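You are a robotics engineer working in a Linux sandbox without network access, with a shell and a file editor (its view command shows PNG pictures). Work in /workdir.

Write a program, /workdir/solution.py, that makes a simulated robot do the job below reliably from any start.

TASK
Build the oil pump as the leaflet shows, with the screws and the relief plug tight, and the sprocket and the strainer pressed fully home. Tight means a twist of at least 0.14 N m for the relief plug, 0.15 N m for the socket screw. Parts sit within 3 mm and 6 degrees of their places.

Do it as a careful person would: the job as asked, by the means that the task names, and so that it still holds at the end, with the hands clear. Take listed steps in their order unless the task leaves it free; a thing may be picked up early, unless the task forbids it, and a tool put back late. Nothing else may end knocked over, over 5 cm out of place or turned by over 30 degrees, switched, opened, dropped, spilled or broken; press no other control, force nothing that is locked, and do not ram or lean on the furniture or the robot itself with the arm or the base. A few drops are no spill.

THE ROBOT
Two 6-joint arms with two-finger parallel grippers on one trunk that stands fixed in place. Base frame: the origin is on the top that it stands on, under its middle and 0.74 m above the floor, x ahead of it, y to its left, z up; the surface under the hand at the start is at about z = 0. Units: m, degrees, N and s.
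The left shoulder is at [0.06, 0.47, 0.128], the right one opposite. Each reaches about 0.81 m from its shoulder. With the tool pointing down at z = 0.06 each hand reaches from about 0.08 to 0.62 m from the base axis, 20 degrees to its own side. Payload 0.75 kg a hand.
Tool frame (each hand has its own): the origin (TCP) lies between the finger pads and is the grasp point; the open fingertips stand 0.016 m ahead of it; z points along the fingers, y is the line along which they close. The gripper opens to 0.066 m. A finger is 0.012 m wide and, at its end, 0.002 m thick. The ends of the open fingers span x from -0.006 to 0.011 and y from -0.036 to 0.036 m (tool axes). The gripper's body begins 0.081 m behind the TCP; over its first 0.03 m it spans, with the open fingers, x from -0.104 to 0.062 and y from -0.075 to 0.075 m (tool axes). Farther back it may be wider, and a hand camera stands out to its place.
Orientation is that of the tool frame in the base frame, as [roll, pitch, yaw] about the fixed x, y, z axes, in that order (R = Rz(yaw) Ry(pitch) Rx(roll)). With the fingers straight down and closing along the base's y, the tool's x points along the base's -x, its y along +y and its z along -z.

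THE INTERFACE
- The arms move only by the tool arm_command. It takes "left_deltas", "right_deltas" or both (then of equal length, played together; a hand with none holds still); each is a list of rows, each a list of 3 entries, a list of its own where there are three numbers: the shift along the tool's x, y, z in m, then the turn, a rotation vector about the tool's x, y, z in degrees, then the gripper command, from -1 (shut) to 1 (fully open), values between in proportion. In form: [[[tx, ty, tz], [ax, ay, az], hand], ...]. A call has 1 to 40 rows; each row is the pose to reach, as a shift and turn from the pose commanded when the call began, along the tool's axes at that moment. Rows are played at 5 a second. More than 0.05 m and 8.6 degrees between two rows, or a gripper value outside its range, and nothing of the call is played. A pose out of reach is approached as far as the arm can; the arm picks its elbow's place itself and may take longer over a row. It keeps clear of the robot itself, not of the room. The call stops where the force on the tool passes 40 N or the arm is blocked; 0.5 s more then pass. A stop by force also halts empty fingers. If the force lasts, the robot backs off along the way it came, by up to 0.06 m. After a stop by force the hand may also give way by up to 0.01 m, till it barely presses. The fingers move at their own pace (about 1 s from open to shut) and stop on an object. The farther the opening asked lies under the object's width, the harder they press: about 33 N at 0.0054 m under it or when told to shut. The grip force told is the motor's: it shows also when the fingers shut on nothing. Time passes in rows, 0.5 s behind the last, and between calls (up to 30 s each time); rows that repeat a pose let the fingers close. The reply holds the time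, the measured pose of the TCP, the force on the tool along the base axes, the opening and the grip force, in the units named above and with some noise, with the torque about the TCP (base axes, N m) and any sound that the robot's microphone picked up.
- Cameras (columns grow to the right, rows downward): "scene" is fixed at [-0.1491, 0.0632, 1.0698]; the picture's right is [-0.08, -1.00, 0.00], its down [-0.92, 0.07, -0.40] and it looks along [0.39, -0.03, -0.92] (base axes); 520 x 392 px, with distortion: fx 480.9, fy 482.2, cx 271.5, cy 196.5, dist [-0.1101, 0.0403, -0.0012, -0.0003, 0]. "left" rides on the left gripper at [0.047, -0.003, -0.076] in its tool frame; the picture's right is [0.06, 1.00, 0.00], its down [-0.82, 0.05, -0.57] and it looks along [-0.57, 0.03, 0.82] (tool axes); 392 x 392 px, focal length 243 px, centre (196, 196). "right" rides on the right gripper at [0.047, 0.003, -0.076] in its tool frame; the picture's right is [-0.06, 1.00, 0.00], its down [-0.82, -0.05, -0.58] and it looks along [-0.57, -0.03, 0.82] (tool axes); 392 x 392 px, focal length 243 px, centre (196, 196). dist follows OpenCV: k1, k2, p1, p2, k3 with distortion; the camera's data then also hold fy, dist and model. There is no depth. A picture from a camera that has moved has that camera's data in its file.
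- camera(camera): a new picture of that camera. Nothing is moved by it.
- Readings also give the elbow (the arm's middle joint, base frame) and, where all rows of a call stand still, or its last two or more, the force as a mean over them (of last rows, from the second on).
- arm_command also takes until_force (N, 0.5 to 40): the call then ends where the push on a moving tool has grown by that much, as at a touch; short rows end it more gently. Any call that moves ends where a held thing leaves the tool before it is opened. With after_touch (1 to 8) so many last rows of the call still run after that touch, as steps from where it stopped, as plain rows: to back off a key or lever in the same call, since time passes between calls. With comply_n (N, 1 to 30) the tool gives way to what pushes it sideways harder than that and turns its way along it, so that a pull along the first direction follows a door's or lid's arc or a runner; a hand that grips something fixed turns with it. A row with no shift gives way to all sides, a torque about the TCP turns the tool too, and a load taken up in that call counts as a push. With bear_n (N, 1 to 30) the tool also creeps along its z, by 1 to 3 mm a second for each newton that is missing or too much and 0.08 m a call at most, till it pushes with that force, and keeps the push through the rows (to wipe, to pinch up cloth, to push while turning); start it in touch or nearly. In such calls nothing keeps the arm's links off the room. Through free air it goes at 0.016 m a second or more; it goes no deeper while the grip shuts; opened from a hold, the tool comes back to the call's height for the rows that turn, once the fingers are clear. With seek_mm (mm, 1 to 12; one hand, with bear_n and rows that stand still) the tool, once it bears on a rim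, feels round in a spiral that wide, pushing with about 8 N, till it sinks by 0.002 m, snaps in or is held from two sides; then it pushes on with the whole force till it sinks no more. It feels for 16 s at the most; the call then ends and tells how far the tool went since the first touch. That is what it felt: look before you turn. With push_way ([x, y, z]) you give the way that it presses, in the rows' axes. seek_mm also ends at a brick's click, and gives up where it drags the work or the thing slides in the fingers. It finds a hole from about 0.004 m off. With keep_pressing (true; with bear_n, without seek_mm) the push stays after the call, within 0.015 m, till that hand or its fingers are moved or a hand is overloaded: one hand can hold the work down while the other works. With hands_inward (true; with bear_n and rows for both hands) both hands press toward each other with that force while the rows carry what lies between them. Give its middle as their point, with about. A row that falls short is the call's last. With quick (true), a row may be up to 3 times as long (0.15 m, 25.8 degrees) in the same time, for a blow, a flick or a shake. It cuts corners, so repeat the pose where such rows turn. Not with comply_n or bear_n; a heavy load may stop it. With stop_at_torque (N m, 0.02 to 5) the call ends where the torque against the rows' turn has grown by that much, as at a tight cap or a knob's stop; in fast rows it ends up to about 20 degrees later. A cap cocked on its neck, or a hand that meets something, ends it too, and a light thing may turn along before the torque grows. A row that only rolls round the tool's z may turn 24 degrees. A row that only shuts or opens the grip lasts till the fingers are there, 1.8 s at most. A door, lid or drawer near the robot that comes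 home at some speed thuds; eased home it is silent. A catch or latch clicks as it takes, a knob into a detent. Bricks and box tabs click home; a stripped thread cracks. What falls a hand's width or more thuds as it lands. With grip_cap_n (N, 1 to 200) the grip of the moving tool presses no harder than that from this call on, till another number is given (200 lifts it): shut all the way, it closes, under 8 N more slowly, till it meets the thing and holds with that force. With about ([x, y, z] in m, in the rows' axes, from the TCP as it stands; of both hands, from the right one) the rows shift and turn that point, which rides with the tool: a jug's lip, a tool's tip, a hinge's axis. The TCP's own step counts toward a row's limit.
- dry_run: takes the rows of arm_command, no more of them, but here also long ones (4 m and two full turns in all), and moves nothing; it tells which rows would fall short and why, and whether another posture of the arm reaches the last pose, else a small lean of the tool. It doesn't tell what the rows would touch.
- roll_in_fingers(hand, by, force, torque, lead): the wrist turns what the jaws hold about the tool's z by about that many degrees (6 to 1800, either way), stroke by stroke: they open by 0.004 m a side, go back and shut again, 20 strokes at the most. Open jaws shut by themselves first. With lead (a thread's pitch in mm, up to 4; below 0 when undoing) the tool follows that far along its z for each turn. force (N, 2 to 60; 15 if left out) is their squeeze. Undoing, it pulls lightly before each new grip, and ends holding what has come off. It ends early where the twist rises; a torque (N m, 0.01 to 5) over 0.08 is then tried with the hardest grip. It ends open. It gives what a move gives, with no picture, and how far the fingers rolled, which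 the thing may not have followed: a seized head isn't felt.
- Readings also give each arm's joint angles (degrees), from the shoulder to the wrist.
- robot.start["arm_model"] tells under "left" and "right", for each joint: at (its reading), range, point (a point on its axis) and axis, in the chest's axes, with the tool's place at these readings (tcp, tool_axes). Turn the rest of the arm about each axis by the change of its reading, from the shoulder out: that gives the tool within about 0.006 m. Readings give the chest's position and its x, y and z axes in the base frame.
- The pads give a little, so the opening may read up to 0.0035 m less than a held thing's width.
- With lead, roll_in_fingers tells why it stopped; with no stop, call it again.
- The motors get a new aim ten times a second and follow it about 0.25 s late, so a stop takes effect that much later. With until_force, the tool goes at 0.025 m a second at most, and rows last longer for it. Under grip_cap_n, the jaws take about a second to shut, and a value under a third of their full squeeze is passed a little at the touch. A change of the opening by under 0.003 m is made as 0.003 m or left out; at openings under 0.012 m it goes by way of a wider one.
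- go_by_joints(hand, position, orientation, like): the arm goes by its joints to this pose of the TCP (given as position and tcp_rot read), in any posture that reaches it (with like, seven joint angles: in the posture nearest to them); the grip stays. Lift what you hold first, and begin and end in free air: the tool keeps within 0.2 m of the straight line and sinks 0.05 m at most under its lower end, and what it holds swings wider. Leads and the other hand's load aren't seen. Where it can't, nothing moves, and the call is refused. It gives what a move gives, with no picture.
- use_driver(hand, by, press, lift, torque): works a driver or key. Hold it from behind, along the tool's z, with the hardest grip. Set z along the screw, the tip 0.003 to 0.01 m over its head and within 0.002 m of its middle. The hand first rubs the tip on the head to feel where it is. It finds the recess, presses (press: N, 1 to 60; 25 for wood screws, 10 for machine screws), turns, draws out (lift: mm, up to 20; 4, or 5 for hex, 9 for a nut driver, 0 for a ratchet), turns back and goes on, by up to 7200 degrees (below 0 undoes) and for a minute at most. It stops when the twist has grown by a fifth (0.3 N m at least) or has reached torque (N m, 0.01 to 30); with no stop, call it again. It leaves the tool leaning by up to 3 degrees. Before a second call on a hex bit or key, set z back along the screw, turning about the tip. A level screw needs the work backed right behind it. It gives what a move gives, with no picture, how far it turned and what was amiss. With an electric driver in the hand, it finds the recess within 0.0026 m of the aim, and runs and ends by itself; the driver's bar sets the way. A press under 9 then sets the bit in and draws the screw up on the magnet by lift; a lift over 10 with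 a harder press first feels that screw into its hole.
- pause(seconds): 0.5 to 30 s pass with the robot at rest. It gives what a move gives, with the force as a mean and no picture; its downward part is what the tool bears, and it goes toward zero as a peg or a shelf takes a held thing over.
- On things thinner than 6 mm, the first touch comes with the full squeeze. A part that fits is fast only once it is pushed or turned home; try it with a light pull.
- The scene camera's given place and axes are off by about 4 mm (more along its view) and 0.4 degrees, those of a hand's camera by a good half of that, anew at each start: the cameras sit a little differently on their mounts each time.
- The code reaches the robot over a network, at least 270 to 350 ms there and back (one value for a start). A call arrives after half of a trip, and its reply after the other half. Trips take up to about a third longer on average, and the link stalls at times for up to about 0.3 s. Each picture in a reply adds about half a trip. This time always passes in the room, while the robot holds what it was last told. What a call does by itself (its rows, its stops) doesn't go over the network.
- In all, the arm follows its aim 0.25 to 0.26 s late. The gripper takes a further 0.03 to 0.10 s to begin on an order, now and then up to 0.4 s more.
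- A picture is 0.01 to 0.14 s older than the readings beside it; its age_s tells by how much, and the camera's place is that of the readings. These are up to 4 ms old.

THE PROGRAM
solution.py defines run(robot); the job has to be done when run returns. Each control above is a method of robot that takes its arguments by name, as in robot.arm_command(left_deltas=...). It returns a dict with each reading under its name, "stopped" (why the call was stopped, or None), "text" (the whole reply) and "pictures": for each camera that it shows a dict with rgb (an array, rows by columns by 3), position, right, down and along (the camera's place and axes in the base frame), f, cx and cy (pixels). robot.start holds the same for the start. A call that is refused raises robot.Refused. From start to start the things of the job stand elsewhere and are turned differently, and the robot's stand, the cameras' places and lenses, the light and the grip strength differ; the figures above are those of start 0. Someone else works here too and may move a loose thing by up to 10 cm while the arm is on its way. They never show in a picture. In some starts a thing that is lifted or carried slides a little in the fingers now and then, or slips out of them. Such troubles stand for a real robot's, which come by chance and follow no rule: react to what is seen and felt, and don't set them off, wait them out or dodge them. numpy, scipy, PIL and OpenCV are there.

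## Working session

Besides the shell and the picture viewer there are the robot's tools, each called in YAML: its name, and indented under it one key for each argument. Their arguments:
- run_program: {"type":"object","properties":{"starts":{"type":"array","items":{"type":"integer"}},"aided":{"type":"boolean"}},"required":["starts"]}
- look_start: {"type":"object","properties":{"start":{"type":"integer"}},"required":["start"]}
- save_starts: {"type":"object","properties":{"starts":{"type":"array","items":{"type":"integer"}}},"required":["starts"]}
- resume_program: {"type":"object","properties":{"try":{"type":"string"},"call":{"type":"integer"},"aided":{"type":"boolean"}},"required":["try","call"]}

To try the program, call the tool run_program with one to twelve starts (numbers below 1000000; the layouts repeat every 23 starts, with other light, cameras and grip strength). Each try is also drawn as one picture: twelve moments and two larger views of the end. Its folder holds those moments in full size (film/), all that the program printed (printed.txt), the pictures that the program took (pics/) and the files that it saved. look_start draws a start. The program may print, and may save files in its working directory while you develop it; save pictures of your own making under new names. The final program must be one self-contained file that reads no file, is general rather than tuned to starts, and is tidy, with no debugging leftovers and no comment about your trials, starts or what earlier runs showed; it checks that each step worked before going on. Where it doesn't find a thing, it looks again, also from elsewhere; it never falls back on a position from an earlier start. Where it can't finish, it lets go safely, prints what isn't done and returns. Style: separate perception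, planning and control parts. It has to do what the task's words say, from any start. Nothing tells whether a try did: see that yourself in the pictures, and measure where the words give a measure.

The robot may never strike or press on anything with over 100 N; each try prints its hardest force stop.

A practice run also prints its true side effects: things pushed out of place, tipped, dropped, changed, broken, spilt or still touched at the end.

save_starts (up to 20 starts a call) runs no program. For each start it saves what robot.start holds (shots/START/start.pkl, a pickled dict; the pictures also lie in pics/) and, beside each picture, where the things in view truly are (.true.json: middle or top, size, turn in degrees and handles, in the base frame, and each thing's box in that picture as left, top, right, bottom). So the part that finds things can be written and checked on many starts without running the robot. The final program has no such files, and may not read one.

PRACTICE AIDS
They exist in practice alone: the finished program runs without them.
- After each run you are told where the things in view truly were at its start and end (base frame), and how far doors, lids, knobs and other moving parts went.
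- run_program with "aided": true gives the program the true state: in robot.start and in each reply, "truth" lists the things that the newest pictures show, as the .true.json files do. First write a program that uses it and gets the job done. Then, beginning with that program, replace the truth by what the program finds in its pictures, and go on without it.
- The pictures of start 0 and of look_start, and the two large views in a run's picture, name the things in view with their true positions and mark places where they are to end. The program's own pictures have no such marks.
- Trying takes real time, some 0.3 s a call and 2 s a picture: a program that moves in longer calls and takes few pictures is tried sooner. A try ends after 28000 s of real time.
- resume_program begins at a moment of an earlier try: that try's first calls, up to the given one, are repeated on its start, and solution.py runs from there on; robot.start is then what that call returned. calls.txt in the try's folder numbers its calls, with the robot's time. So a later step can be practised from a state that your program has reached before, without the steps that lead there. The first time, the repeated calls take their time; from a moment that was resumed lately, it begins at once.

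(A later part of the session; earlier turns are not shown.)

```bash
cd /workdir && cat src/90_job.py
```

```text
# ---------------------------------------------------------------------------------------------------------
# The job
# ---------------------------------------------------------------------------------------------------------

class Job:
    TRIES = 6

    def __init__(self, robot):
        self.robot, self.bench = robot, Bench(None)
        self.overview = Overview(robot, self.bench)
        self.hands = [Hand(robot, side, self.bench) for side in ("left", "right")]
        self.bench.trunk = Thing("robot", trunk_shape([hand.arm.chain.points[1] for hand in self.hands]))
        self.active, self.retrying = None, False

    def steps(self):
        """The steps in the leaflet's order: (what it does, how, with what)."""
        steps = [("find the things on the bench", self.survey)]
        steps += [(f"find the {hand.side} hand's place", self.get_bearings, hand) for hand in self.hands]
        for _, alike in itertools.groupby(self.bench.parts, lambda part: part.lead):
            alike = list(alike)
            steps += [(f"fit the {part.name}", self.fit, part) for part in alike]
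            steps += [(f"tighten the {part.name}", self.tighten, part) for part in alike if part.lead]
        return steps

    def do(self):
        """Does the steps; gives those that are not done."""
        steps = self.steps()
        while steps and self.persist(*steps[0][1:]):
            dev_step(self, steps[0][0], len(self.steps()) - len(steps))  #DEV
            steps.pop(0)
        self.persist(self.clear_hands)
        return [step[0] for step in steps]

    def persist(self, step, *things):
        """Tries a step till it works, each time from the state that the last try has left."""
        for attempt in range(self.TRIES):
            self.retrying = attempt > 0
            try:
                if attempt and self.active:
                    self.active.back_off()
                if self.active and self.active.held and (attempt > 1 or self.active.plan.turn is None):
                    self.active.put_down()
                step(*things)
                return True
            except (Trouble, self.robot.Refused) as trouble:
                print(f"trouble: {trouble}")
                dev_trouble(self, trouble)  #DEV
        return False

    def rest_pose(self, hand):
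        return hand.planner.beside_shoulder(215, -20, 240)

    def use(self, hand):
        """Gives the bench to one hand."""
        if self.active not in (None, hand):
            self.active.travel(self.rest_pose(self.active))
        self.active = hand

    def clear_hands(self):
        if self.active:
            self.active.back_off()
            if self.active.held:
                self.active.put_down()
        self.use(None)

    def survey(self):
        """Finds the things on the bench with the fixed camera, moving the arms out of its view."""
        for hand in self.hands:
            hand.arm.relax()
        for radius, bearing in ((215, -20), (340, 0), (215, -20)):
            for hand in self.hands:
                hand.arm.follow([hand.arm.chain.reach(hand.planner.beside_shoulder(radius, bearing, 240))])
            self.overview.shoot()
            if bearing < 0 and (share := self.overview.find_fixtures()) > 0.5:
                break
        if share < 0.3:
            raise Trouble("the pump body, a tray or the leaflet doesn't show")
        for part in self.bench.loose():
            part.pose = next((T for share, T in self.overview.places_of(part) if share > 0.45), None)
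        dev_survey(self)  #DEV

    def get_bearings(self, hand):
        """Lets a hand find its camera's place on it, its own place over the bench, and its tray."""
        arm, bench, inward = hand.arm, self.bench, -np.sign(hand.arm.chain.points[1][1])
        self.use(hand)
        arm.follow([arm.chain.reach(pose((150, -300 * inward, 200), pointing_down(0, -20)))])
        for opening in (25, 66):
            arm.grip(opening)
            hand.eye.learn_mount()
        body, tray, fixes = apply(bench.body.pose, (0, 0, 40)), bench.trays[hand.side], 0
        for yaw, distance in ((50, 270), (95, 200), (20, 240), (70, 220)):
            if fixes < 2 and hand.go_to_see(body, distance, yaw * inward):
                fixes += hand.look()[1] is not None
        if fixes < 2:
            raise Trouble(f"the {hand.side} hand's camera doesn't show the pump body")
        for yaw, distance in ((10, 260), (50, 230), (30, 280), (75, 250)):
            if fixes < 4 and hand.go_to_see((body + tray.pose[:3, 3]) / 2, distance, yaw * inward):
                fit = hand.look(tray)[1]
                if fit and fit.share(tray) > 0.4:
                    tray.pose, tray.information = fit.pose_of(tray), np.linalg.inv(fit.covariance_of(tray))
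                    fixes += 1
        if fixes < 3:
            raise Trouble(f"the {hand.side} hand's camera doesn't show its tray")
        tray.information = None
        bench.seat_parts()
        dev_survey(self)  #DEV

    def places_to_look(self, part):
        """Where it was and round that, where the fixed camera suspects it, and all over the bench, hidden places first."""
        if part.pose is not None:
            last = part.pose[:3, 3] * (1, 1, 0)
            yield from [last] + [last + 110 * heading(angle) for angle in range(45, 360, 90) if part.where == LOST]
        if not part.seat:
            self.use(None)
            self.overview.shoot(afresh=True)
            yield from [T[:3, 3] for share, T in self.overview.places_of(part)[:3] if share > 0.28]
        grid = [np.array([x, y, 0.0]) for x in (70, 220, 380) for y in range(-380, 501, 145)]
        yield from sorted(grid, key=lambda point: -self.overview.darkness(point))

    def find(self, part):
        for place in self.places_to_look(part):
            hand = self.hands[int(place[1] < self.bench.body.pose[1, 3] - 80)]
            if np.linalg.norm((place - hand.arm.chain.points[1])[:2]) < 110:
                continue
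            self.use(hand)
            try:
                if part.where == LOST:
                    if hand.hunt(part, place):
                        return
                elif hand.go_to_see(place, 200, hand.planner.bearing_of(place)) and hand.scan(part, place, 160):
                    return
            except Trouble as trouble:
                print(f"trouble: {trouble}")
                dev_trouble(self, trouble)  #DEV
                hand.back_off()
        if part.where == LOOSE and part.pose is not None:
            part.where = LOST
        raise Trouble(f"the {part.name} is nowhere to be seen")

    def plan(self, part):
        """The best plan for a part, and the hand for it."""
        for way in (Planner.fitting, Planner.rescue)[int(tilt_of(part.pose) > 3):]:
            plans = [way(hand.planner, part) for hand in self.hands]
            if np.isfinite(min(plans).cost):
                return min(plans), self.hands[plans.index(min(plans))]
        part.where, part.pose = (LOST, part.pose) if part.seat or part.where == ASTRAY else (LOOSE, None)
        raise Trouble(f"the {part.name} can't be taken")

    def fetch(self, part):
        """Takes a part with the hand that fits it best; one that lies badly is first set down better."""
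        missing = part.pose is None
        for _ in range(6):
            if missing or part.where == LOST:
                self.find(part)
            plan, hand = self.plan(part)
            log(part.name, hand.side, "cost", plan.cost, "tool", to_angles((part.pose @ plan.hold)[:3, :3]), "turn", plan.turn, "tilt", plan.tilt)  #DEV
            self.use(hand)
            try:
                missing = not hand.pick(part, plan)
            except Trouble:
                part.failed_holds.append((hand.side, plan.hold))
                if part.where == ASTRAY or (part.where == SEATED and len(part.failed_holds) > 1):
                    part.where = LOST
                raise
            if hand.held and plan.turn is not None:
                return
            if hand.held:
                hand.put_down()
        raise Trouble(f"the {part.name} can't be taken")

    def fit(self, part):
        """Puts a part in its place and makes sure that it is home."""
        if part.where not in (HELD, PLACED):
            self.fetch(part)
        if part.where == HELD:
            self.active.insert()
        rise = self.active.measure(part)
        if part.lead:
            if not self.check_thread(part, rise):
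                part.where = LOST
                raise Trouble(f"the {part.name} isn't in its place")
        elif part.push and not (part.snaps and self.active.arm.has_heard("snap")):
            self.press_home(part, rise or 0.0)
        elif not part.push and not (part.sinks if rise is None else abs(rise) < 2.5):
            self.press_home(part, rise or 0.0)

    def check_thread(self, part, rise):
        """Rights a threaded part till it shows upright in its place; tells whether it is there at all."""
        felt = []
        while (rise is None or part.pose[2, 3] + rise > part.let_go + 3) and len(felt) < (4 if any(felt) else 2):
            self.use(self.hands[0])
            felt.append(Turner(self.active, part, 15).straighten(crosswise=len(felt) % 2))
            rise = self.active.measure(part)
        if rise is not None and rise > 3:
            part.pose = shifted(part.pose, UP * rise)
        return rise is not None or any(felt)

    def press_home(self, part, rise):
        self.use(self.hands[0])
        left = self.active.press_home(part, rise)
        log("OVER", part.name, left)  #DEV
        if left < -3 and not part.sinks:
            part.where = LOST
            raise Trouble(f"the {part.name} isn't in its place")
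        if left > (0.8 if part.snaps else 1.8) and not self.active.arm.has_heard("snap"):
            if left > (12 if part.push else 4):
                part.where = STUCK
                part.pose = shifted(part.pose, UP * (part.pressed_at[1] + left - part.height - part.home))
            raise Trouble(f"the {part.name} stays {left:.1f} mm over its place")

    def tighten(self, part):
        self.use(self.hands[0])
        if self.retrying:
            Turner(self.active, part).hover()
            self.check_thread(part, self.active.measure(part))
        twist = Turner(self.active, part).run()
        log("TWIST", part.name, twist)  #DEV
        if twist < part.tight + 0.045:
            raise Trouble(f"the {part.name} has borne only {twist:.2f} N m")


def run(robot):
    left = Job(robot).do()
    print("Not done: " + "; ".join(left) if left else "The oil pump is built.")
```

```bash
cd /workdir && cat src/80_hand.py
```

```text
# ---------------------------------------------------------------------------------------------------------
# Control: what one hand can do
# ---------------------------------------------------------------------------------------------------------

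class Hand:
    """One arm with its camera, and the part that it holds."""

    def __init__(self, robot, side, bench):
        self.arm, self.bench, self.side = Arm(robot, side), bench, side
        self.eye, self.planner = Eye(robot, self.arm), Planner(self.arm, bench)
        self.held = self.grasp = self.plan = None

    def look(self, *loose, without=None):
        """Finds where the hand truly is, and where the given things are."""
        self.check_hold()
        view, bench = self.eye.shoot(), self.bench
        things = [t for t in bench.landmarks() if t not in loose and t is not without] + list(loose)
        blockers = [bench.key] + [p for p in bench.standing() if p not in things]
        if self.held:
            blockers.append(Thing("held", self.held.shape, self.arm.tool() @ self.grasp))
        before = self.arm.tool()  #DEV
        fit = self.eye.fix(view, things, loose, blockers)
        dev_look(self, fit, before, things, loose)  #DEV
        return view, fit

    def grips(self, width):
        return abs(self.arm.opening - width) < 4

    def check_hold(self):
        if self.held and not self.grips(self.plan.width):
            raise Trouble(f"the {self.held.name} has slipped out of the fingers")

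    def travel(self, goal, opening=None):
        if opening:
            self.arm.asked_opening = min(opening, Arm.FULL_OPENING)
        load = apply(self.grasp, self.held.shape.corners()[::3]) if self.held else np.zeros((0, 3))
        self.arm.follow(*self.planner.route(goal, load))

    def go_to_see(self, point, distance, yaw):
        """Brings the camera before a point; tells whether there is a way to."""
        viewpoint = self.planner.view(point, self.eye.mount, distance, yaw)
        if viewpoint is not None:
            self.travel(viewpoint, Arm.FULL_OPENING)
        return viewpoint is not None

    def rise(self, height, stride=12.0, free=True):
        self.arm.move(shifted(self.arm.tool(), UP * height), stride, free)

    def back_off(self):
        """Gets clear after a trouble, and notes a part that is gone from the fingers."""
        arm, part = self.arm, self.held
        arm.relax()
        if not (part and self.grips(self.plan.width)) and arm.asked_opening == 0:
            arm.grip(arm.opening + 8)
        tool = arm.tool()
        way_up = [joints for z, joints in self.planner.column(tool, arm.joints) if z < min(tool[2, 3] + 90, 200)]
        if part and arm.asked_opening:
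            self.lose()
        if way_up[1:]:
            arm.follow(way_up[1:], stride=8.0, free=False)

    def lose(self):
        """Notes where a part that has left the fingers is to be expected."""
        part, bench = self.held, self.bench
        self.let_go(LOST)
        foot = apply(inverse(bench.place_of(part, part.mouths[0])), part.pose[:3, 3])
        if np.hypot(*foot[:2]) < 2 and foot[2] < 0:
            self.note_placed(part)
        else:
            part.pose = flat_pose(*apply(part.pose, part.middle)[:2])

    # Finding parts

    def scan(self, part, around, reach):
        """Looks for an upright part near a place, and notes the others that show; tells whether it is there."""
        view, bench = self.look()[0], self.bench
        camera, area = self.eye.camera()[0], around[:2] + np.outer((-1, 1), (reach, reach))
        seen = False
        for other in bench.loose():
            found = spot(view, camera, other.shape, area, other.symmetry, bench.fixtures(), 3)
            dev_scan(other, found, other is part)  #DEV
            if found and found[0][0] > (0.45 if other is part else 0.65):
                other.pose = nearest_look_alike(found[0][1], other.pose, other.symmetry)
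                seen |= other is part
        return seen

    def sight(self, search, point, distance, turns):
        for turn in turns:
            if self.go_to_see(point, distance, self.planner.bearing_of(point) + turn):
                search.add(self.look()[0], self.eye.camera()[0])
        return len(search.plain_views)

    def hunt(self, part, around):
        """Looks round a place for a part that may lie any way, then closely at what may be it; tells whether it is."""
        search, before = Search(self.bench, part), part.pose
        rough = search.poses_near(around, 150, 2.2) if self.sight(search, around, 230, (0,)) else []
        middles = np.array([apply(T, part.middle) for score, T in rough if score > 0.4]).reshape(-1, 3)
        for index in best_apart(middles, -np.arange(len(middles)), 25, 2):
            search, part.pose = Search(self.bench, part), rough[index][1]
            if self.sight(search, middles[index], 150, (-50, 50, 0)) > 1:
                score, T = search.poses_near(middles[index], 24, 1.5, leaning=True)[0]
                dev_hunt(self, part, search, rough[index], score, T)  #DEV
                if score > 0.55:
                    part.pose, part.where = T, ASTRAY
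                    return True
        part.pose = before
        return False

    def refine(self, part):
        """Looks again at an upright part that is about to be taken; tells whether it is still there."""
        part.information = information_of([4, 4, 0.2, 0.1, 0.1, 3])
        fit = self.look(part)[1]
        if fit and fit.share(part) > 0.4:
            part.pose = fit.pose_of(part)
        return fit and fit.share(part) > 0.4

    # Taking parts and putting them down

    @staticmethod
    def overhang(T, part, tool):
        """How far a part at this pose reaches up over the fingertips."""
        return apply(T, part.shape.corners())[:, 2].max() - apply(tool, FINGERTIP)[2]

    def pick(self, part, plan):
        """Takes a part as planned; gives False if it isn't where it was."""
        arm, planned, hold = self.arm, part.pose, plan.hold
        over = self.overhang(part.pose, part, part.pose @ hold)
        self.travel(shifted(part.pose @ hold, UP * (over + 40)), plan.width + plan.spare)
        if part.where != LOOSE:
            self.look()
        elif not self.scan(part, part.pose[:3, 3], 110) or np.abs(difference(part.pose, planned)).max() > 12:
            return False
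        arm.move(shifted(part.pose @ hold, UP * (over + 4)))
        if part.where not in (LOOSE, ASTRAY) or tilt_of(part.pose) > 3:
            self.look()
        elif not self.refine(part) and part.where == LOOSE:
            return False
        if arm.line_up(shifted(part.pose @ hold, UP * over), FINGERTIP, (1, 7), 2.0, 2.0) > 4:
            raise Trouble(f"the fingers don't get over the {part.name}")
        arm.move(shifted(part.pose @ hold, UP * 0.3), 6.0, free=part.where != ASTRAY)
        if arm.line_up(part.pose @ hold, FINGERTIP, (-0.7, 0.9 if plan.turn is not None else 2.5), 0.7, 1.0, 5) > 3:
            raise Trouble(f"the fingers don't get round the {part.name}")
        self.close_on(part, plan)
        return True

    def close_on(self, part, plan):
        """Shuts the fingers on a part and lifts it clear."""
        arm = self.arm
        before = inverse(arm.tool()) @ part.pose  #DEV
        arm.grip(0, grip_cap_n=part.squeeze)
        log("  gripped", part.name, arm.opening, "moved", difference(inverse(arm.tool()) @ part.pose, before))  #DEV
        if not self.grips(plan.width):
            raise Trouble(f"the fingers have missed the {part.name}")
        self.grasp = inverse(arm.tool()) @ part.pose
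        self.grasp[1, 3] -= apply(self.grasp, apply(plan.hold, FINGERTIP))[1]
        depth = part.mouths[0] - part.pose[2, 3] if part.where == STUCK else 0
        self.held, self.plan, part.where = part, plan, HELD
        arm.relax()
        self.expect_new_load()
        self.rise(16 + max(depth - 10, 0), 5.0, free=False)
        self.rise(25)
        dev_lifted(self)  #DEV

    def expect_new_load(self):
        self.arm.friction.expect_change(0.1)
        self.arm.calibration.expect_change()

    def let_go(self, where):
        part, self.held = self.held, None
        part.pose, part.where = self.arm.tool() @ self.grasp, where
        self.expect_new_load()

    def release(self, where, spare):
        """Opens the fingers and rises clear of the part."""
        part = self.held
        self.check_hold()
        self.let_go(where)
        self.arm.grip(self.arm.opening + spare)
        self.rise(self.overhang(part.pose, part, self.arm.tool()) + 30, 8.0)

    def put_down(self):
        """Sets the held part down on a free spot of the bench."""
        part, arm, tilt = self.held, self.arm, self.plan.tilt
        cost, tool = self.planner.free_spot(part, self.grasp, self.plan.width, tilt)
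        if not np.isfinite(cost):
            raise Trouble(f"there is no room to put the {part.name} down")
        self.travel(shifted(tool, UP * 25))
        self.look()
        arm.move(shifted(tool, UP * 7), 6.0)
        arm.line_up(tool, FINGERTIP, (5, 9), 2.0, 2.0, 3)
        arm.press_on(shifted(tool, -2 * UP), 1, apply(self.grasp, part.middle))
        dev_down(self, tool)  #DEV
        arm.ease()
        self.release(LOST if part.seat or tilt % 180 else LOOSE, SPARE_OPENING)
        part.pose = flat_pose(*apply(part.pose, part.middle)[:2], 0, yaw_of(part.pose))

    # Fitting a held part

    def check_grasp(self, view):
        """Refines the part's place in the fingers; a large part shows also whether it has slid down in them."""
        part, options = self.held, []
        to_hold = lever(self.grasp[:3, :3] @ part.hold)
        information = to_hold.T @ information_of([0.6, 0.15, 0.4, 0.5, 0.7, 3.0 if part.period else 0.3]) @ to_hold
        for slide in (0, 2.5, 5, 7.5):
            thing = Thing(part.name, part.shape, self.grasp @ pose(-slide * UP))
            thing.information = information
            fit = Fit(view, self.eye.mount, [thing], None, [thing]).run((5, 4, 3, 2, 2) if slide else (8, 6, 4, 3, 2, 2))
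            if not slide or fit.count() > 45:
                options.append((fit.count() - (6 + 2 * slide if slide else 0), fit, thing))
        _, fit, thing = max(options, key=lambda option: option[0])
        dev_grasp(self, fit, thing)  #DEV
        if fit.share() > 0.45 and fit.count() > 12:
            self.grasp = fit.pose_of(thing)

    def depth_under(self, height):
        return height - apply(inverse(self.bench.body.pose), (self.arm.tool() @ self.grasp)[:3, 3])[2]

    def tool_for(self, height):
        return self.bench.place_of(self.held, height, self.plan.turn) @ inverse(self.grasp)

    def insert(self):
        """Carries the held part to its place, brings it in and lets go."""
        part = self.held
        self.arm.sounds.clear()
        self.travel(self.tool_for(part.mouths[0] + 25))
        self.check_grasp(self.look()[0])
        for mouth in part.mouths:
            self.enter(mouth)
        self.lower()
        self.release(PLACED, 7)
        self.note_placed(part)

    def note_placed(self, part):
        turn = self.bench.turn_of(part.pose)
        part.pose, part.where = self.bench.place_of(part, part.let_go if part.lead else part.home, turn), PLACED

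    def enter(self, mouth):
        """Brings the part's foot in at a mouth: past the chamfer if that is the shaft's, just onto it if a thread's."""
        arm, part = self.arm, self.held
        depth = 4.2 if mouth == SHAFT_TOP else 2.2
        for attempt in range(4):
            if mouth == part.mouths[0] or attempt:
                arm.move(self.tool_for(mouth + 3), 6.0, free=not attempt)
            else:
                arm.sink(self.tool_for(mouth + 3))
            view = self.look()[0]
            if mouth == part.mouths[0]:
                self.check_grasp(view)
            if self.depth_under(mouth) < -12:
                break
            foot = apply(self.grasp, (*part.hold[:2], 0))
            for _ in range(3):
                if arm.line_up(self.tool_for(mouth), foot, (1.2, 4), 0.35, 0.5 if part.period else 3.0) < 1.1:
                    break
            arm.dip(foot, max(5.5, depth + 2.5) - self.depth_under(mouth))
            dev_depth(self, "dipped", mouth)  #DEV
            if mouth - part.let_go < depth:
                return
            if abs(self.depth_under(mouth) - 0.3) > 0.9 and self.depth_under(mouth) < depth:
                arm.dip(foot, max(7.0, depth + 4) - self.depth_under(mouth))
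                dev_depth(self, "dipped again", mouth)  #DEV
            if self.depth_under(mouth) < depth:
                arm.bear(6, seek=3)
                dev_depth(self, "sought", mouth)  #DEV
            if self.depth_under(mouth) >= depth:
                return
        raise Trouble(f"the {part.name} doesn't go in")

    def lower(self):
        """Takes a part that has entered down to where it is let go; a thread is set on with a light push."""
        arm, part = self.arm, self.held
        target, foot = self.tool_for(part.let_go), self.grasp[:3, 3]
        arm.sink(target)
        dev_depth(self, "lowered", part.let_go)  #DEV
        for force in (4, 8, 13, 18, 22) if part.push else (4, 8):
            if -self.depth_under(part.let_go) < (0.3 if part.push or part.lead else 1.5) or arm.has_heard("snap"):
                break
            arm.press_on(target, force, foot)
            dev_depth(self, f"pressed {force}", part.let_go)  #DEV
        arm.ease()
        if self.depth_under(part.mouths[-1] - 3 if part.push else part.let_go + 7.5) < 0:
            raise Trouble(f"the {part.name} sticks")

    # Checking a part in its place

    def measure(self, part):
        """How much higher than expected a part shows in its place, or None if it doesn't show; notes its turn."""
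        view, bench, fits = self.look(without=part)[0], self.bench, []
        camera, others = self.eye.camera()[0], [t for t in bench.landmarks() if t is not part]
        for rise in np.arange(0, part.mouths[0] + 3 - part.pose[2, 3], 4):
            thing = Thing(part.name, part.shape, shifted(part.pose, UP * rise), (0.3, 0.3, 2.0, 0.3, 0.3, 4.0))
            fit = Fit(view, camera, [thing], None, [thing], others).run((5, 3, 2, 2))
            fits.append((fit.count() / max(fit.expected[part.name], 25), fit.pose_of(thing)))
        share, seen = max(fits, key=lambda item: item[0])
        log("  measured", part.name, [(round(s, 2), round(float(T[2, 3] - part.pose[2, 3]), 1)) for s, T in fits][:8], truth_of(part, seen))  #DEV
        if share < 0.45:
            return None
        part.pose = flat_pose(*part.pose[:3, 3], yaw_of(seen))
        return seen[2, 3] - part.pose[2, 3]

    def press_home(self, part, rise):
        """Presses a part that stands too high by about the rise; gives how far above their end the fingertips stay."""
        arm, (opening, height) = self.arm, part.pressed_at
        point = apply(self.bench.place_of(part, height, self.bench.turn_of(part.pose)), (*part.hold[:2], 0))
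        tool = self.planner.upright_over(point, opening, part)
        rise = max(part.home + part.height + rise - height, 0)
        self.travel(shifted(tool, UP * (rise + 30)))
        arm.grip(opening, grip_cap_n=200)
        self.look(without=part)
        arm.move(shifted(tool, UP * (rise + 8)), 6.0)
        arm.line_up(shifted(tool, UP * rise), FINGERTIP, (5, 9), 0.6, 3.0, 5)
        arm.sounds.clear()
        for force in [f for f in (6, 14, 22, 29) if f < part.push] + [part.push or 5]:
            arm.press_on(tool, force, FINGERTIP)
            log("  tips", force, difference(arm.tool(), tool), "F", arm.force, arm.has_heard("snap"))  #DEV
            if arm.has_heard("snap") or arm.tool()[2, 3] < tool[2, 3] - 3:
                break
        left = arm.tool()[2, 3] - tool[2, 3]
        arm.ease()
        arm.move(shifted(tool, UP * (rise + 30)), 8.0)
        return left


class Turner:
    """Runs a threaded part down and tightens it with the fingers of one hand."""

    def __init__(self, hand, part, spare=4.5):
        self.hand, self.arm, self.bench, self.part = hand, hand.arm, hand.bench, part
        self.opening = part.width * (1.16 if part.grasp_period else 1) + spare
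        self.first, self.room = hand.planner.stroke(part, self.grip_point(part.home), self.opening)

    def grip_point(self, height):
        return self.bench.place_of(self.part, max(height, self.part.home) + self.part.turned_at)[:3, 3]

    def stroke(self):
        """The tool's pose at the start of a stroke, with the fingers on flats if there are any, and its angle."""
        part, period = self.part, self.part.grasp_period
        start = pose(self.grip_point(part.pose[2, 3] - 0.5) + FINGERTIP, self.first[:3, :3])
        if not period:
            return start, self.room
        ahead = (yaw_of(start @ pose(R=pointing_down(0))) + 90 - yaw_of(part.pose) + 5) % period - 5
        return start @ flat_pose(0, 0, 0, ahead), (self.room - ahead) // period * period

    def come_down(self, start, over=13.0):
        """Goes up clear of the head, turns back there, and comes down round it."""
        hand, arm = self.hand, self.arm
        arm.grip(self.opening)
        if arm.tool()[2, 3] < start[2, 3] + over - 3:
            hand.rise(start[2, 3] + over + 1 - arm.tool()[2, 3], 6.0, free=False)
        arm.follow([hand.planner.joints_at(shifted(start, UP * over))])
        hand.look()
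        arm.move(start, 6.0)

    def take_head(self, start, afresh):
        for _ in range(3):
            if afresh:
                self.come_down(start)
            if self.arm.line_up(start, FINGERTIP, (-0.5, 0.5), 0.7, 3.0, 5) < 2:
                self.arm.grip(0, grip_cap_n=200)
                if self.hand.grips(self.part.width):
                    return
            afresh = True
        raise Trouble(f"the fingers don't get hold of the {self.part.name}")

    def hover(self):
        self.hand.travel(shifted(self.stroke()[0], UP * 45), self.opening)

    def straighten(self, crosswise):
        """Pinches the head and rocks it under a light push, so that a part that leans finds its thread.

        Tells whether the head is there.
        """
        hand, arm, part, pivot = self.hand, self.arm, self.part, pose(FINGERTIP + 11 * UP)
        turn, rise = min((part.grasp_period or 90) * crosswise, self.room), UP * (part.let_go - part.pose[2, 3])
        tool = shifted(self.stroke()[0] @ flat_pose(0, 0, 0, turn), rise - 5 * UP)
        self.hover()
        self.come_down(tool, 19)
        arm.grip(0, grip_cap_n=15)
        if there := hand.grips(part.width):
            part.pose = shifted(part.pose, rise)
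            with contextlib.suppress(Trouble):  # a head that is held by its edge may leave the fingers
                for lean in (0, 7, 15, 5, -5, -15, -6, 0):
                    arm.press(shifted(tool @ pivot @ pose(R=rotation((0, lean, 0))) @ inverse(pivot), -UP), 2, FINGERTIP)
                    log("  rocked", lean, arm.opening, truth_of(part, part.pose))  #DEV
                arm.ease()
        arm.grip(self.opening)
        hand.rise(45)
        return there

    def wind_up(self, room):
        """Turns on in small steps till the part is well over tight; gives the twist that it has borne."""
        arm, twists, best, gripped = self.arm, [0.0], 0.0, self.arm.tool()
        for _ in range(int(min(room, 70) / 4.5)):
            walked = np.linalg.norm(difference(arm.tool(), gripped)[:2])
            if best > self.part.tight + 0.1 or walked > 4 or not arm.roll(4.5):
                break
            twists.append(arm.twist)
            best = max(best, np.mean(twists[-2:]))
        log("     wound", np.array(twists[1:]), "open", arm.opening, "walked", (inverse(arm.tool()) @ gripped)[:3, 3])  #DEV
        arm.relax()
        return best

    def run(self):
        """Gives the twist that the part is tightened with."""
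        hand, arm, part, twists = self.hand, self.arm, self.part, [0.0]
        self.hover()
        hand.look()
        seated, afresh = part.pose[2, 3] <= part.home, True
        for _ in range(int(360 * ((part.pose[2, 3] - part.home) / part.lead + 3) / max(self.room - 60, 60)) + 6):
            start, span = self.stroke()
            self.take_head(start @ flat_pose(-2 * (seated and not part.grasp_period), 0), afresh)
            before = arm.joints @ arm.chain.clockwise
            if seated:
                twists.append(self.wind_up(span))
                seated, afresh = max(twists) > 0.12, True
            else:
                seated = afresh = not arm.roll(span, stop_at_torque=0.1)
            turned = arm.joints @ arm.chain.clockwise - before
            height = max(part.pose[2, 3] - turned / 360 * part.lead, part.home)
            part.pose = self.bench.place_of(part, height, self.bench.turn_of(part.pose) - turned)
            log("  stroke", turned, "open", arm.opening, "twist", arm.twist, "z", height)  #DEV
            arm.grip(self.opening)
            if max(twists) > part.tight + 0.1 - 0.012 * np.sum(np.array(twists) > 0.12) or len(twists) > 6:
                break
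            if not afresh:
                arm.roll(-turned)
                log("  back", arm.twist)  #DEV
        hand.rise(45)
        return max(twists)
```

```bash
cd /workdir && cat src/70_planner.py src/35_parts.py
```

```text
# ---------------------------------------------------------------------------------------------------------
# Planning: grasps and routes that keep clear of everything
# ---------------------------------------------------------------------------------------------------------

SPARE_OPENING = 14.0


@dataclass
class Plan:
    """How to hold a part, and either its turn against the body as it is fitted or its tilt as it is set down."""

    cost: float
    hold: np.ndarray = None
    width: float = 0.0
    spare: float = SPARE_OPENING
    turn: float = None
    tilt: float = 0.0

    def __lt__(self, other):
        return self.cost < other.cost


class Planner:
    """Chooses how one arm holds things and which way it goes."""

    PITCHES = (0, -14, 14, -24, 24, -33, 33)

    def __init__(self, arm, bench):
        self.arm, self.bench = arm, bench

    def room(self, *without):
        return Room([t for t in self.bench.obstacles() if t not in without])

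    def beside_shoulder(self, radius, bearing, height):
        """An upright pose at a bearing from the shoulder, counted outward from straight ahead."""
        shoulder = self.arm.chain.points[1]
        bearing *= np.sign(shoulder[1])
        return pose(shoulder * (1, 1, 0) + radius * heading(bearing) + UP * height, pointing_down(bearing))

    def bearing_of(self, point):
        outward = point - self.arm.chain.points[1]
        return np.degrees(np.arctan2(outward[1], outward[0]))

    def joints_at(self, tool):
        """Joint readings for a true pose."""
        joints = self.arm.chain.reach(tool, ease=0)
        joints = None if joints is None else self.arm.calibration.joints_for(tool, joints)
        if joints is None or not self.arm.chain.allows(joints, 1):
            raise Trouble(f"the {self.arm.side} arm can't reach")
        return joints

    def cost(self, room, tool, points, rise=50.0, margin=1.5):
        """How awkward it is to come down to this pose from so high over it; infinite if it can't be done."""
        joints = self.arm.chain.reach(tool)
        if joints is None or abs(joints[5]) > 160 or self.arm.chain.reach(shifted(tool, UP * rise)) is None:
            return np.inf
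        gaps = room.gaps(apply(tool, points), margin + 0.1 * (16 - points[:, 2]).clip(0, 110))
        if tool[2, 2] > -0.93:
            gaps = np.r_[gaps, room.gaps(self.arm.chain.forearm(joints), np.full(5, 50.0)) - 0.45]
        if gaps.min() < 0.3:
            return np.inf
        stretch, bent = max(0, 55 - joints[2]) / 25, max(0, 45 - joints[4]) / 15
        return 4 * np.sum(np.maximum(0, 1.6 - gaps) ** 2) + stretch ** 2 + bent ** 2 + (joints[5] / 200) ** 4

    def best(self, room, tools, opening, rise=50.0):
        """The cost and the index of the least awkward of these poses."""
        points = gripper_points(opening)
        costs = [self.cost(room, tool, points, rise) for tool in tools]
        return min(costs), int(np.argmin(costs))

    def distrust(self, part, hold):
        """A cost for holds like those that have failed with this arm."""
        return sum(3.0 for side, failed in part.failed_holds
                   if side == self.arm.side and np.linalg.norm(difference(hold, failed)[3:]) < 20)

    @staticmethod
    def holds(point, pitch, period=0):
        """Poses of the tool all round a part's axis, leaning from it by the pitch, with the fingertips at a point."""
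        axes = [pointing_down(yaw, pitch) for yaw in np.arange(90, 450, period or 15)]
        return [pose(point - R @ FINGERTIP, R) for R in axes]

    def fitting(self, part):
        """The best plan for taking an upright part straight to its place."""
        room, bench, plans = self.room(part), self.bench, [Plan(np.inf)]
        fitting, height = bench.fitting_turn(part), max(part.let_go, BODY_TOP + 2 - part.hold[2])
        points = gripper_points(part.width + SPARE_OPENING)
        for pitch in self.PITCHES:
            leaning = (abs(pitch) / 14) ** 2 * (4 if part.push else 1) + (pitch > 0)
            if leaning > min(plans).cost:
                break
            holds = self.holds(part.hold, pitch, part.grasp_period)
            picks = np.array([self.cost(room, part.pose @ hold, points) + self.distrust(part, hold) for hold in holds])
            allowed = (k for k in np.argsort(picks) if np.isfinite(picks[k]) and self.arm.admits(part.pose @ holds[k]))
            for index in itertools.islice(allowed, 2 if part.period else 1):
                turns = fitting + np.arange(0, 360, part.period or 15)
                tools = [bench.place_of(part, height, turn) @ holds[index] for turn in turns]
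                cost, best = self.best(room, tools, part.width + 6, part.mouths[0] + 25 - height)
                plans.append(Plan(leaning + picks[index] + cost, holds[index], part.width, turn=turns[best]))
        return min(plans)

    def kinds_of_hold(self, part):
        """Sets of holds with their width and cost: for each lean against the part's axis, and by the ends of one that lies."""
        if tilt_of(part.pose) < 30:
            return [(self.holds(part.hold, pitch, part.grasp_period), part.width, 0) for pitch in self.PITCHES + (-45, 45)]
        kinds = [(self.holds(waist, pitch), part.width, 5 * rank)
                 for rank, waist in enumerate(part.waists) for pitch in range(-169, 181, 13)]
        if part.height < 50:
            kinds.append(([hold @ flat_pose(0, 0, 0, turn) for hold in self.holds(part.middle, 90) for turn in (90, -90)],
                          part.height, 0))
        return [([hold @ pose(UP * depth) for hold in holds for depth in (5, 3, 1)], *rest) for holds, *rest in kinds]

    def picks(self, part):
        """The best plan of each kind for taking a part as it lies; the fingertips may graze what it lies on."""
        room, level = self.room(part), 0.4 if tilt_of(part.pose) < 30 else 0.2
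        for holds, width, least in self.kinds_of_hold(part):
            plans = [Plan(np.inf)]
            for spare, risk in ((SPARE_OPENING, least), (6, least + 3)):
                points = gripper_points(width + spare)
                for hold in holds if min(plans).cost > risk + 3 else ():
                    tool = shifted(part.pose @ hold, UP * 1.5)
                    if tool[2, 2] < -0.55 and abs(tool[2, 1]) < level:
                        shallow = 0.2 * (apply(tool, FINGERTIP) - apply(part.pose, apply(hold, FINGERTIP) * UP))[2] + 1
                        cost = risk + 2 * (1 + tool[2, 2]) + min(max(shallow, 0), 1.5) + self.distrust(part, hold)
                        plans.append(Plan(cost + self.cost(room, tool, points, margin=0.6), hold, width, spare))
            allowed = (plan for plan in sorted(plans)[:6] if np.isfinite(plan.cost) and self.arm.admits(part.pose @ plan.hold))
            yield from itertools.islice(allowed, 1)

    def rescue(self, part):
        """The best plan for setting a part down on a free spot: upright if that can be done, else so that it can next."""
        picks, tilt, plans = sorted(self.picks(part)), tilt_of(part.pose), [Plan(np.inf)]
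        settled = tilt < 30 or np.abs(np.array(part.rests) - tilt).min() < 3
        goals = [(0, 0.0), (180, 0.0)][:1 + part.reversible] if settled else []
        for goal, detour in goals + [(rest, 12.0) for rest in part.rests[1:2] if rest < 180]:
            for pick in picks:
                if pick.cost + detour < min(plans).cost:
                    cost = self.free_spot(part, inverse(pick.hold), pick.width, goal)[0]
                    plans.append(replace(pick, cost=pick.cost + detour + cost, tilt=goal))
        return min(plans)

    def free_spots(self, room, radius):
        """Points of the bench within easy reach with so much room round them."""
        ring = np.c_[np.vstack([arc(0, 0, r, count=24) for r in (0, radius / 2, radius)]), np.full(72, 2.5)]
        spots = [self.beside_shoulder(*place, 0)[:3, 3] for place in itertools.product((230, 290, 350), range(-105, 1, 15))]
        return [spot_at for spot_at in spots if room.gaps(spot_at + ring, np.ones(72)).min() > 1]

    def free_spot(self, part, grasp, width, tilt):
        """The cost and the tool's pose for setting a held part down on the bench, at a tilt, clear of everything."""
        room, options, points = self.room(part), [(np.inf, None)], gripper_points(width + SPARE_OPENING)
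        across = grasp[int(abs(grasp[1, 2]) < 0.7)]
        spin = flat_pose(0, 0, 0, 90 - np.degrees(np.arctan2(across[1], across[0])))
        rests = [resting(part.shape, lean, turn) @ spin for lean in {tilt, -tilt % 360} for turn in range(0, 360, 30)]
        rests = [rest for rest in rests if (rest @ inverse(grasp))[2, 2] < -0.55]
        rightings = [inverse(spin) @ hold for hold in self.holds(part.waists[0], 52)[6::12]] if tilt % 180 else []
        for spot_at in self.free_spots(room, 35 + np.abs(apply(rests[0], part.shape.corners())[:, :2]).max()) if rests else []:
            away = np.linalg.norm(spot_at - self.bench.body.pose[:3, 3]) / 150
            for rest in (shifted(rest, spot_at + 2 * UP) for rest in rests):
                cost = away + self.cost(room, rest @ inverse(grasp), points, margin=0.6)
                if rightings and np.isfinite(cost):
                    cost += min(self.cost(room, rest @ hold, points, margin=0.6) for hold in rightings)
                options.append((cost, shifted(rest, -2 * UP) @ inverse(grasp)))
        return min(options, key=lambda option: option[0])

    def upright_over(self, point, opening, *without):
        """The least awkward pose with the fingertips straight down at a point."""
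        tools = [pose(point + FINGERTIP, pointing_down(yaw)) for yaw in range(0, 360, 15)]
        return tools[self.best(self.room(*without), tools, opening)[1]]

    def stroke(self, part, point, opening):
        """The upright pose from which the wrist can turn farthest round a part, and how far that is."""
        chain, room, points = self.arm.chain, self.room(part), gripper_points(opening)
        middle = next((T for T in (pose(point + FINGERTIP, pointing_down(yaw)) for yaw in (0, 120)) if chain.reach(T) is not None), None)
        if middle is None:
            raise Trouble(f"the {self.arm.side} arm can't reach the {part.name}")
        angles = np.arange(-165, 166, 5) - chain.reach(middle) @ chain.clockwise
        tools = [middle @ flat_pose(0, 0, 0, angle) for angle in angles]
        margins = 0.8 + 0.0003 * (16 - points[:, 2]).clip(0, 130) ** 2
        free = [room.gaps(apply(tool, points), margins).min() > 1 for tool in tools]
        log("    stroke", "".join(".#"[not f] for f in free))  #DEV
        runs = [list(run) for is_free, run in itertools.groupby(range(len(free)), free.__getitem__) if is_free]
        longest = max(runs, key=len, default=[0])
        return tools[longest[0]], angles[longest[-1]] - angles[longest[0]]

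    def view(self, point, mount, distance, yaw):
        """A pose from which the camera shows a point from this distance, facing about the given way."""
        room, points, options = self.room(), gripper_points(Arm.FULL_OPENING), []
        for turn, pitch in itertools.product((0, 20, -20, 40, -40, 65, -65, 90, -90, 120, -120, 150, -150), (0, 12, -12, 24, -24, -36)):
            camera = pose(R=pointing_down(yaw + turn, pitch)) @ mount
            tool = pose(point - unit(camera[:3, :3] @ (0, -0.15, 1)) * distance - camera[:3, 3], pointing_down(yaw + turn, pitch))
            options.append((self.cost(room, tool, points, 10, 25) + (turn / 40) ** 2 + (pitch / 20) ** 2, tool))
        cost, tool = min(options, key=lambda option: option[0])
        return tool if np.isfinite(cost) else None

    def column(self, tool, joints):
        """Heights and joint readings straight up from a true pose, as far as the arm reaches."""
        column = [(tool[2, 3], joints)]
        for height in np.arange(tool[2, 3] + 22, 300, 22):
            joints = self.arm.calibration.joints_for(shifted(tool, UP * (height - tool[2, 3])), joints)
            if joints is None or joints[2] < 28 or not self.arm.chain.allows(joints):
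                break
            column.append((height, joints))
        return column

    def drawn_in(self, joints, radius, level):
        """The joint readings with the tool no farther out from the shoulder than the radius, and at least so high."""
        chain = self.arm.chain
        tool = chain.place(joints)[0]
        outward = (tool[:3, 3] - chain.points[1]) * (1, 1, 0)
        shift = unit(outward) * min(0, radius - np.linalg.norm(outward)) + UP * max(0, level - tool[2, 3])
        near = chain.solve(shifted(tool, shift), joints)
        return joints if near is None or not chain.allows(near) else near

    def route(self, goal, load):
        """Legs of joint readings to a true pose: up, across and down, with the points of a load in the tool's frame."""
        arm, room, last, options = self.arm, self.room(), self.joints_at(goal), []
        points = np.vstack([gripper_points(arm.FULL_OPENING)[::3], load])
        columns = self.column(arm.tool(), arm.joints), self.column(goal, last)
        for level, radius in itertools.product((0, 110, 150, 190, 230, 280), (None, 400, 300)):
            rising, sinking = ([q for k, (z, q) in enumerate(column) if k == 0 or z < level + 11] for column in columns)
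            across = [self.drawn_in(q[-1], radius, level) for q in (rising, sinking) if radius] + sinking[-1:]
            options.append((self.least_gap(room, rising[-1:] + across, points), [rising[1:], across, sinking[-2::-1]]))
            if options[-1][0] >= 1:
                break
        gap, legs = max(options, key=lambda option: option[0])
        log("    route", len(options), round(gap, 2))  #DEV
        if gap < 0.3:
            raise Trouble(f"the {arm.side} arm finds no free way")
        return [leg for leg in legs if leg]

    def least_gap(self, room, path, points):
        """The least gap on a way through the joints, in multiples of what is wanted."""
        least, chain = np.inf, self.arm.chain
        margins = np.r_[np.where(points[:, 2] > -60, 16.0, 22.0), [55.0] * 5]
        for here, there in zip(path, path[1:]):
            for joints in np.linspace(here, there, int(np.abs((there - here) * (1, 1, 1, 0.4, 0.5, 0.3)).max() / 2.5) + 2):
                gripper = apply(self.arm.calibration.predict(joints)[0], points)
                least = min(least, room.gaps(np.vstack([gripper, chain.forearm(joints)]), margins, 20).min())
        return least


# ---------------------------------------------------------------------------------------------------------
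# The parts in the leaflet's order, and how each is held and fitted
# ---------------------------------------------------------------------------------------------------------

COVER_TOP, SHAFT_TOP, DOWEL_TOP = BODY_TOP + 9.2, 106.0, 65.3
SEATED, LOOSE, HELD, PLACED, STUCK = "in its seat", "upright on the bench", "held", "in its place", "stuck over its place"
LOST, ASTRAY = "out of sight", "lying any way"


@dataclass(eq=False)
class Part:
    """Heights are those of the part's foot over the bench; the hold is a point of the part, for the fingertips."""

    name: str
    shape: Shape
    seat: tuple               # its tray, and x, y, z and turn in that; None for a part that lies loose
    hold: tuple
    width: float              # between the fingers
    place: tuple              # x and y on the body
    mouths: tuple             # where it enters a hole or meets a pin, from the top down
    let_go: float
    home: float
    pressed_at: tuple = None  # the opening of the fingers that press it home, and the height where they end
    push: float = 0.0         # N, for a press fit
    snaps: bool = False
    squeeze: float = 200.0    # N, at most
    grasp_period: float = 0   # the fingers close along its x, or multiples of this from it; 0 for any way
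    period: float = 0         # the turns in which it fits; 0 for any
    symmetry: float = 0       # the turn after which it looks the same; 0 if it is round
    lead: float = 0.0         # of its thread
    turned_at: float = 0.0    # the height on it of the fingertips that turn it
    tight: float = 0.0        # N m
    rests: tuple = (0, 90)    # the tilts at which it may lie on a level place
    reversible: bool = False  # both of its ends are alike
    waists: tuple = ()        # the heights at which it may be taken to be stood up, the best first

    def __post_init__(self):
        self.where = SEATED if self.seat else LOOSE
        self.pose = self.information = None
        self.height = self.shape.corners()[:, 2].max()
        self.sinks = self.pressed_at is not None and self.pressed_at[1] > self.home + self.height + 2
        self.middle = UP * self.height / 2
        self.waists = [UP * height for height in self.waists] or [self.middle]
        self.failed_holds = []


def list_parts():
    parts = [
        Part("idler pin", pin_shape(), ("left", 45, -25, 4), (0, 0, 29), 12, IDLER_AT, (POCKET_FLOOR,), 16, 14, (0, 51),
             reversible=True, waists=(18.5, 28, 9)),
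        Part("drive gear", drive_gear_shape(), ("left", 45, 30, 4, -90), (0, 0, 72), 12, SHAFT_AT,
             (BODY_TOP - 13, POCKET_FLOOR), 16, 14, (0, SHAFT_TOP), symmetry=40, waists=(49, 62, 76)),
        Part("idler gear", idler_gear_shape(), None, (0, 0, 17), 36, IDLER_AT, (BODY_TOP,), 36.5, POCKET_FLOOR,
             (16, BODY_TOP), grasp_period=20, period=40, symmetry=40, reversible=True)]
    for number, (seat, place) in enumerate(zip((-48, -8), DOWELS_AT), 1):
        parts.append(Part(f"dowel {number}", dowel_shape(), ("left", seat, -30, 4), (0, 0, 17.5), 8, place,
                          (BODY_TOP,), 41.3, 41.3, (0, DOWEL_TOP), push=30, reversible=True))
    parts += [
        Part("relief piston", piston_shape(), ("right", 20, 36, 4), (0, 0, 17), 14, RELIEF_AT, (COLLAR_TOP,), 49, 14,
             (0, COLLAR_TOP), rests=(0, 90, 180)),
        Part("relief spring", spring_shape(), ("right", 20, 0, 4), (0, 0, 16), 12, RELIEF_AT, (COLLAR_TOP,), 50, 36,
             (0, COLLAR_TOP), squeeze=10, reversible=True),
        Part("relief plug", plug_shape(), ("right", -30, -38, 9, -60), (0, 0, 11), 24, RELIEF_AT, (COLLAR_TOP,), 62, 58,
             grasp_period=60, symmetry=60, lead=1.35, turned_at=11, tight=0.14, rests=(0, 90, 47, 180), waists=(13,)),
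        Part("cover", cover_shape(), None, (*SHAFT_AT, 14), 27.5, (0, 0), (SHAFT_TOP, DOWEL_TOP), BODY_TOP + 0.5,
             BODY_TOP, (16, BODY_TOP + 26.7), grasp_period=180, period=360, symmetry=360, rests=(0,))]
    for number, (seat, place) in enumerate(zip(((-48, 36), (-14, 36), (-48, 0), (-14, 0)), SCREWS_AT), 1):
        parts.append(Part(f"screw {number}", screw_shape(), ("right", *seat, 4), (0, 0, 21.5), 13, place, (COVER_TOP, BODY_TOP),
                          BODY_TOP - 2, 42, lead=1.25, turned_at=23.5, tight=0.15, rests=(0, 81, 180), waists=(24,)))
    return parts + [
        Part("shaft seal", seal_shape(), None, (0, 0, 2.5), 24, SHAFT_AT, (SHAFT_TOP,), 79.4, 79.4, (16, 88.4), push=28,
             reversible=True),
        Part("sprocket", sprocket_shape(), None, (0, 0, 8), 25.6, SHAFT_AT, (SHAFT_TOP,), 89.3, 89.3, (16, 107.3),
             push=35, snaps=True, symmetry=20, rests=(0, 180)),
        Part("strainer", strainer_shape(), ("left", -45, 30, 4), (0, 0, 69), 50, STRAINER_AT, (BODY_TOP,), 38, 38,
             (24, 118), push=35, snaps=True, rests=(0, 76, 180), waists=(74,))]
```

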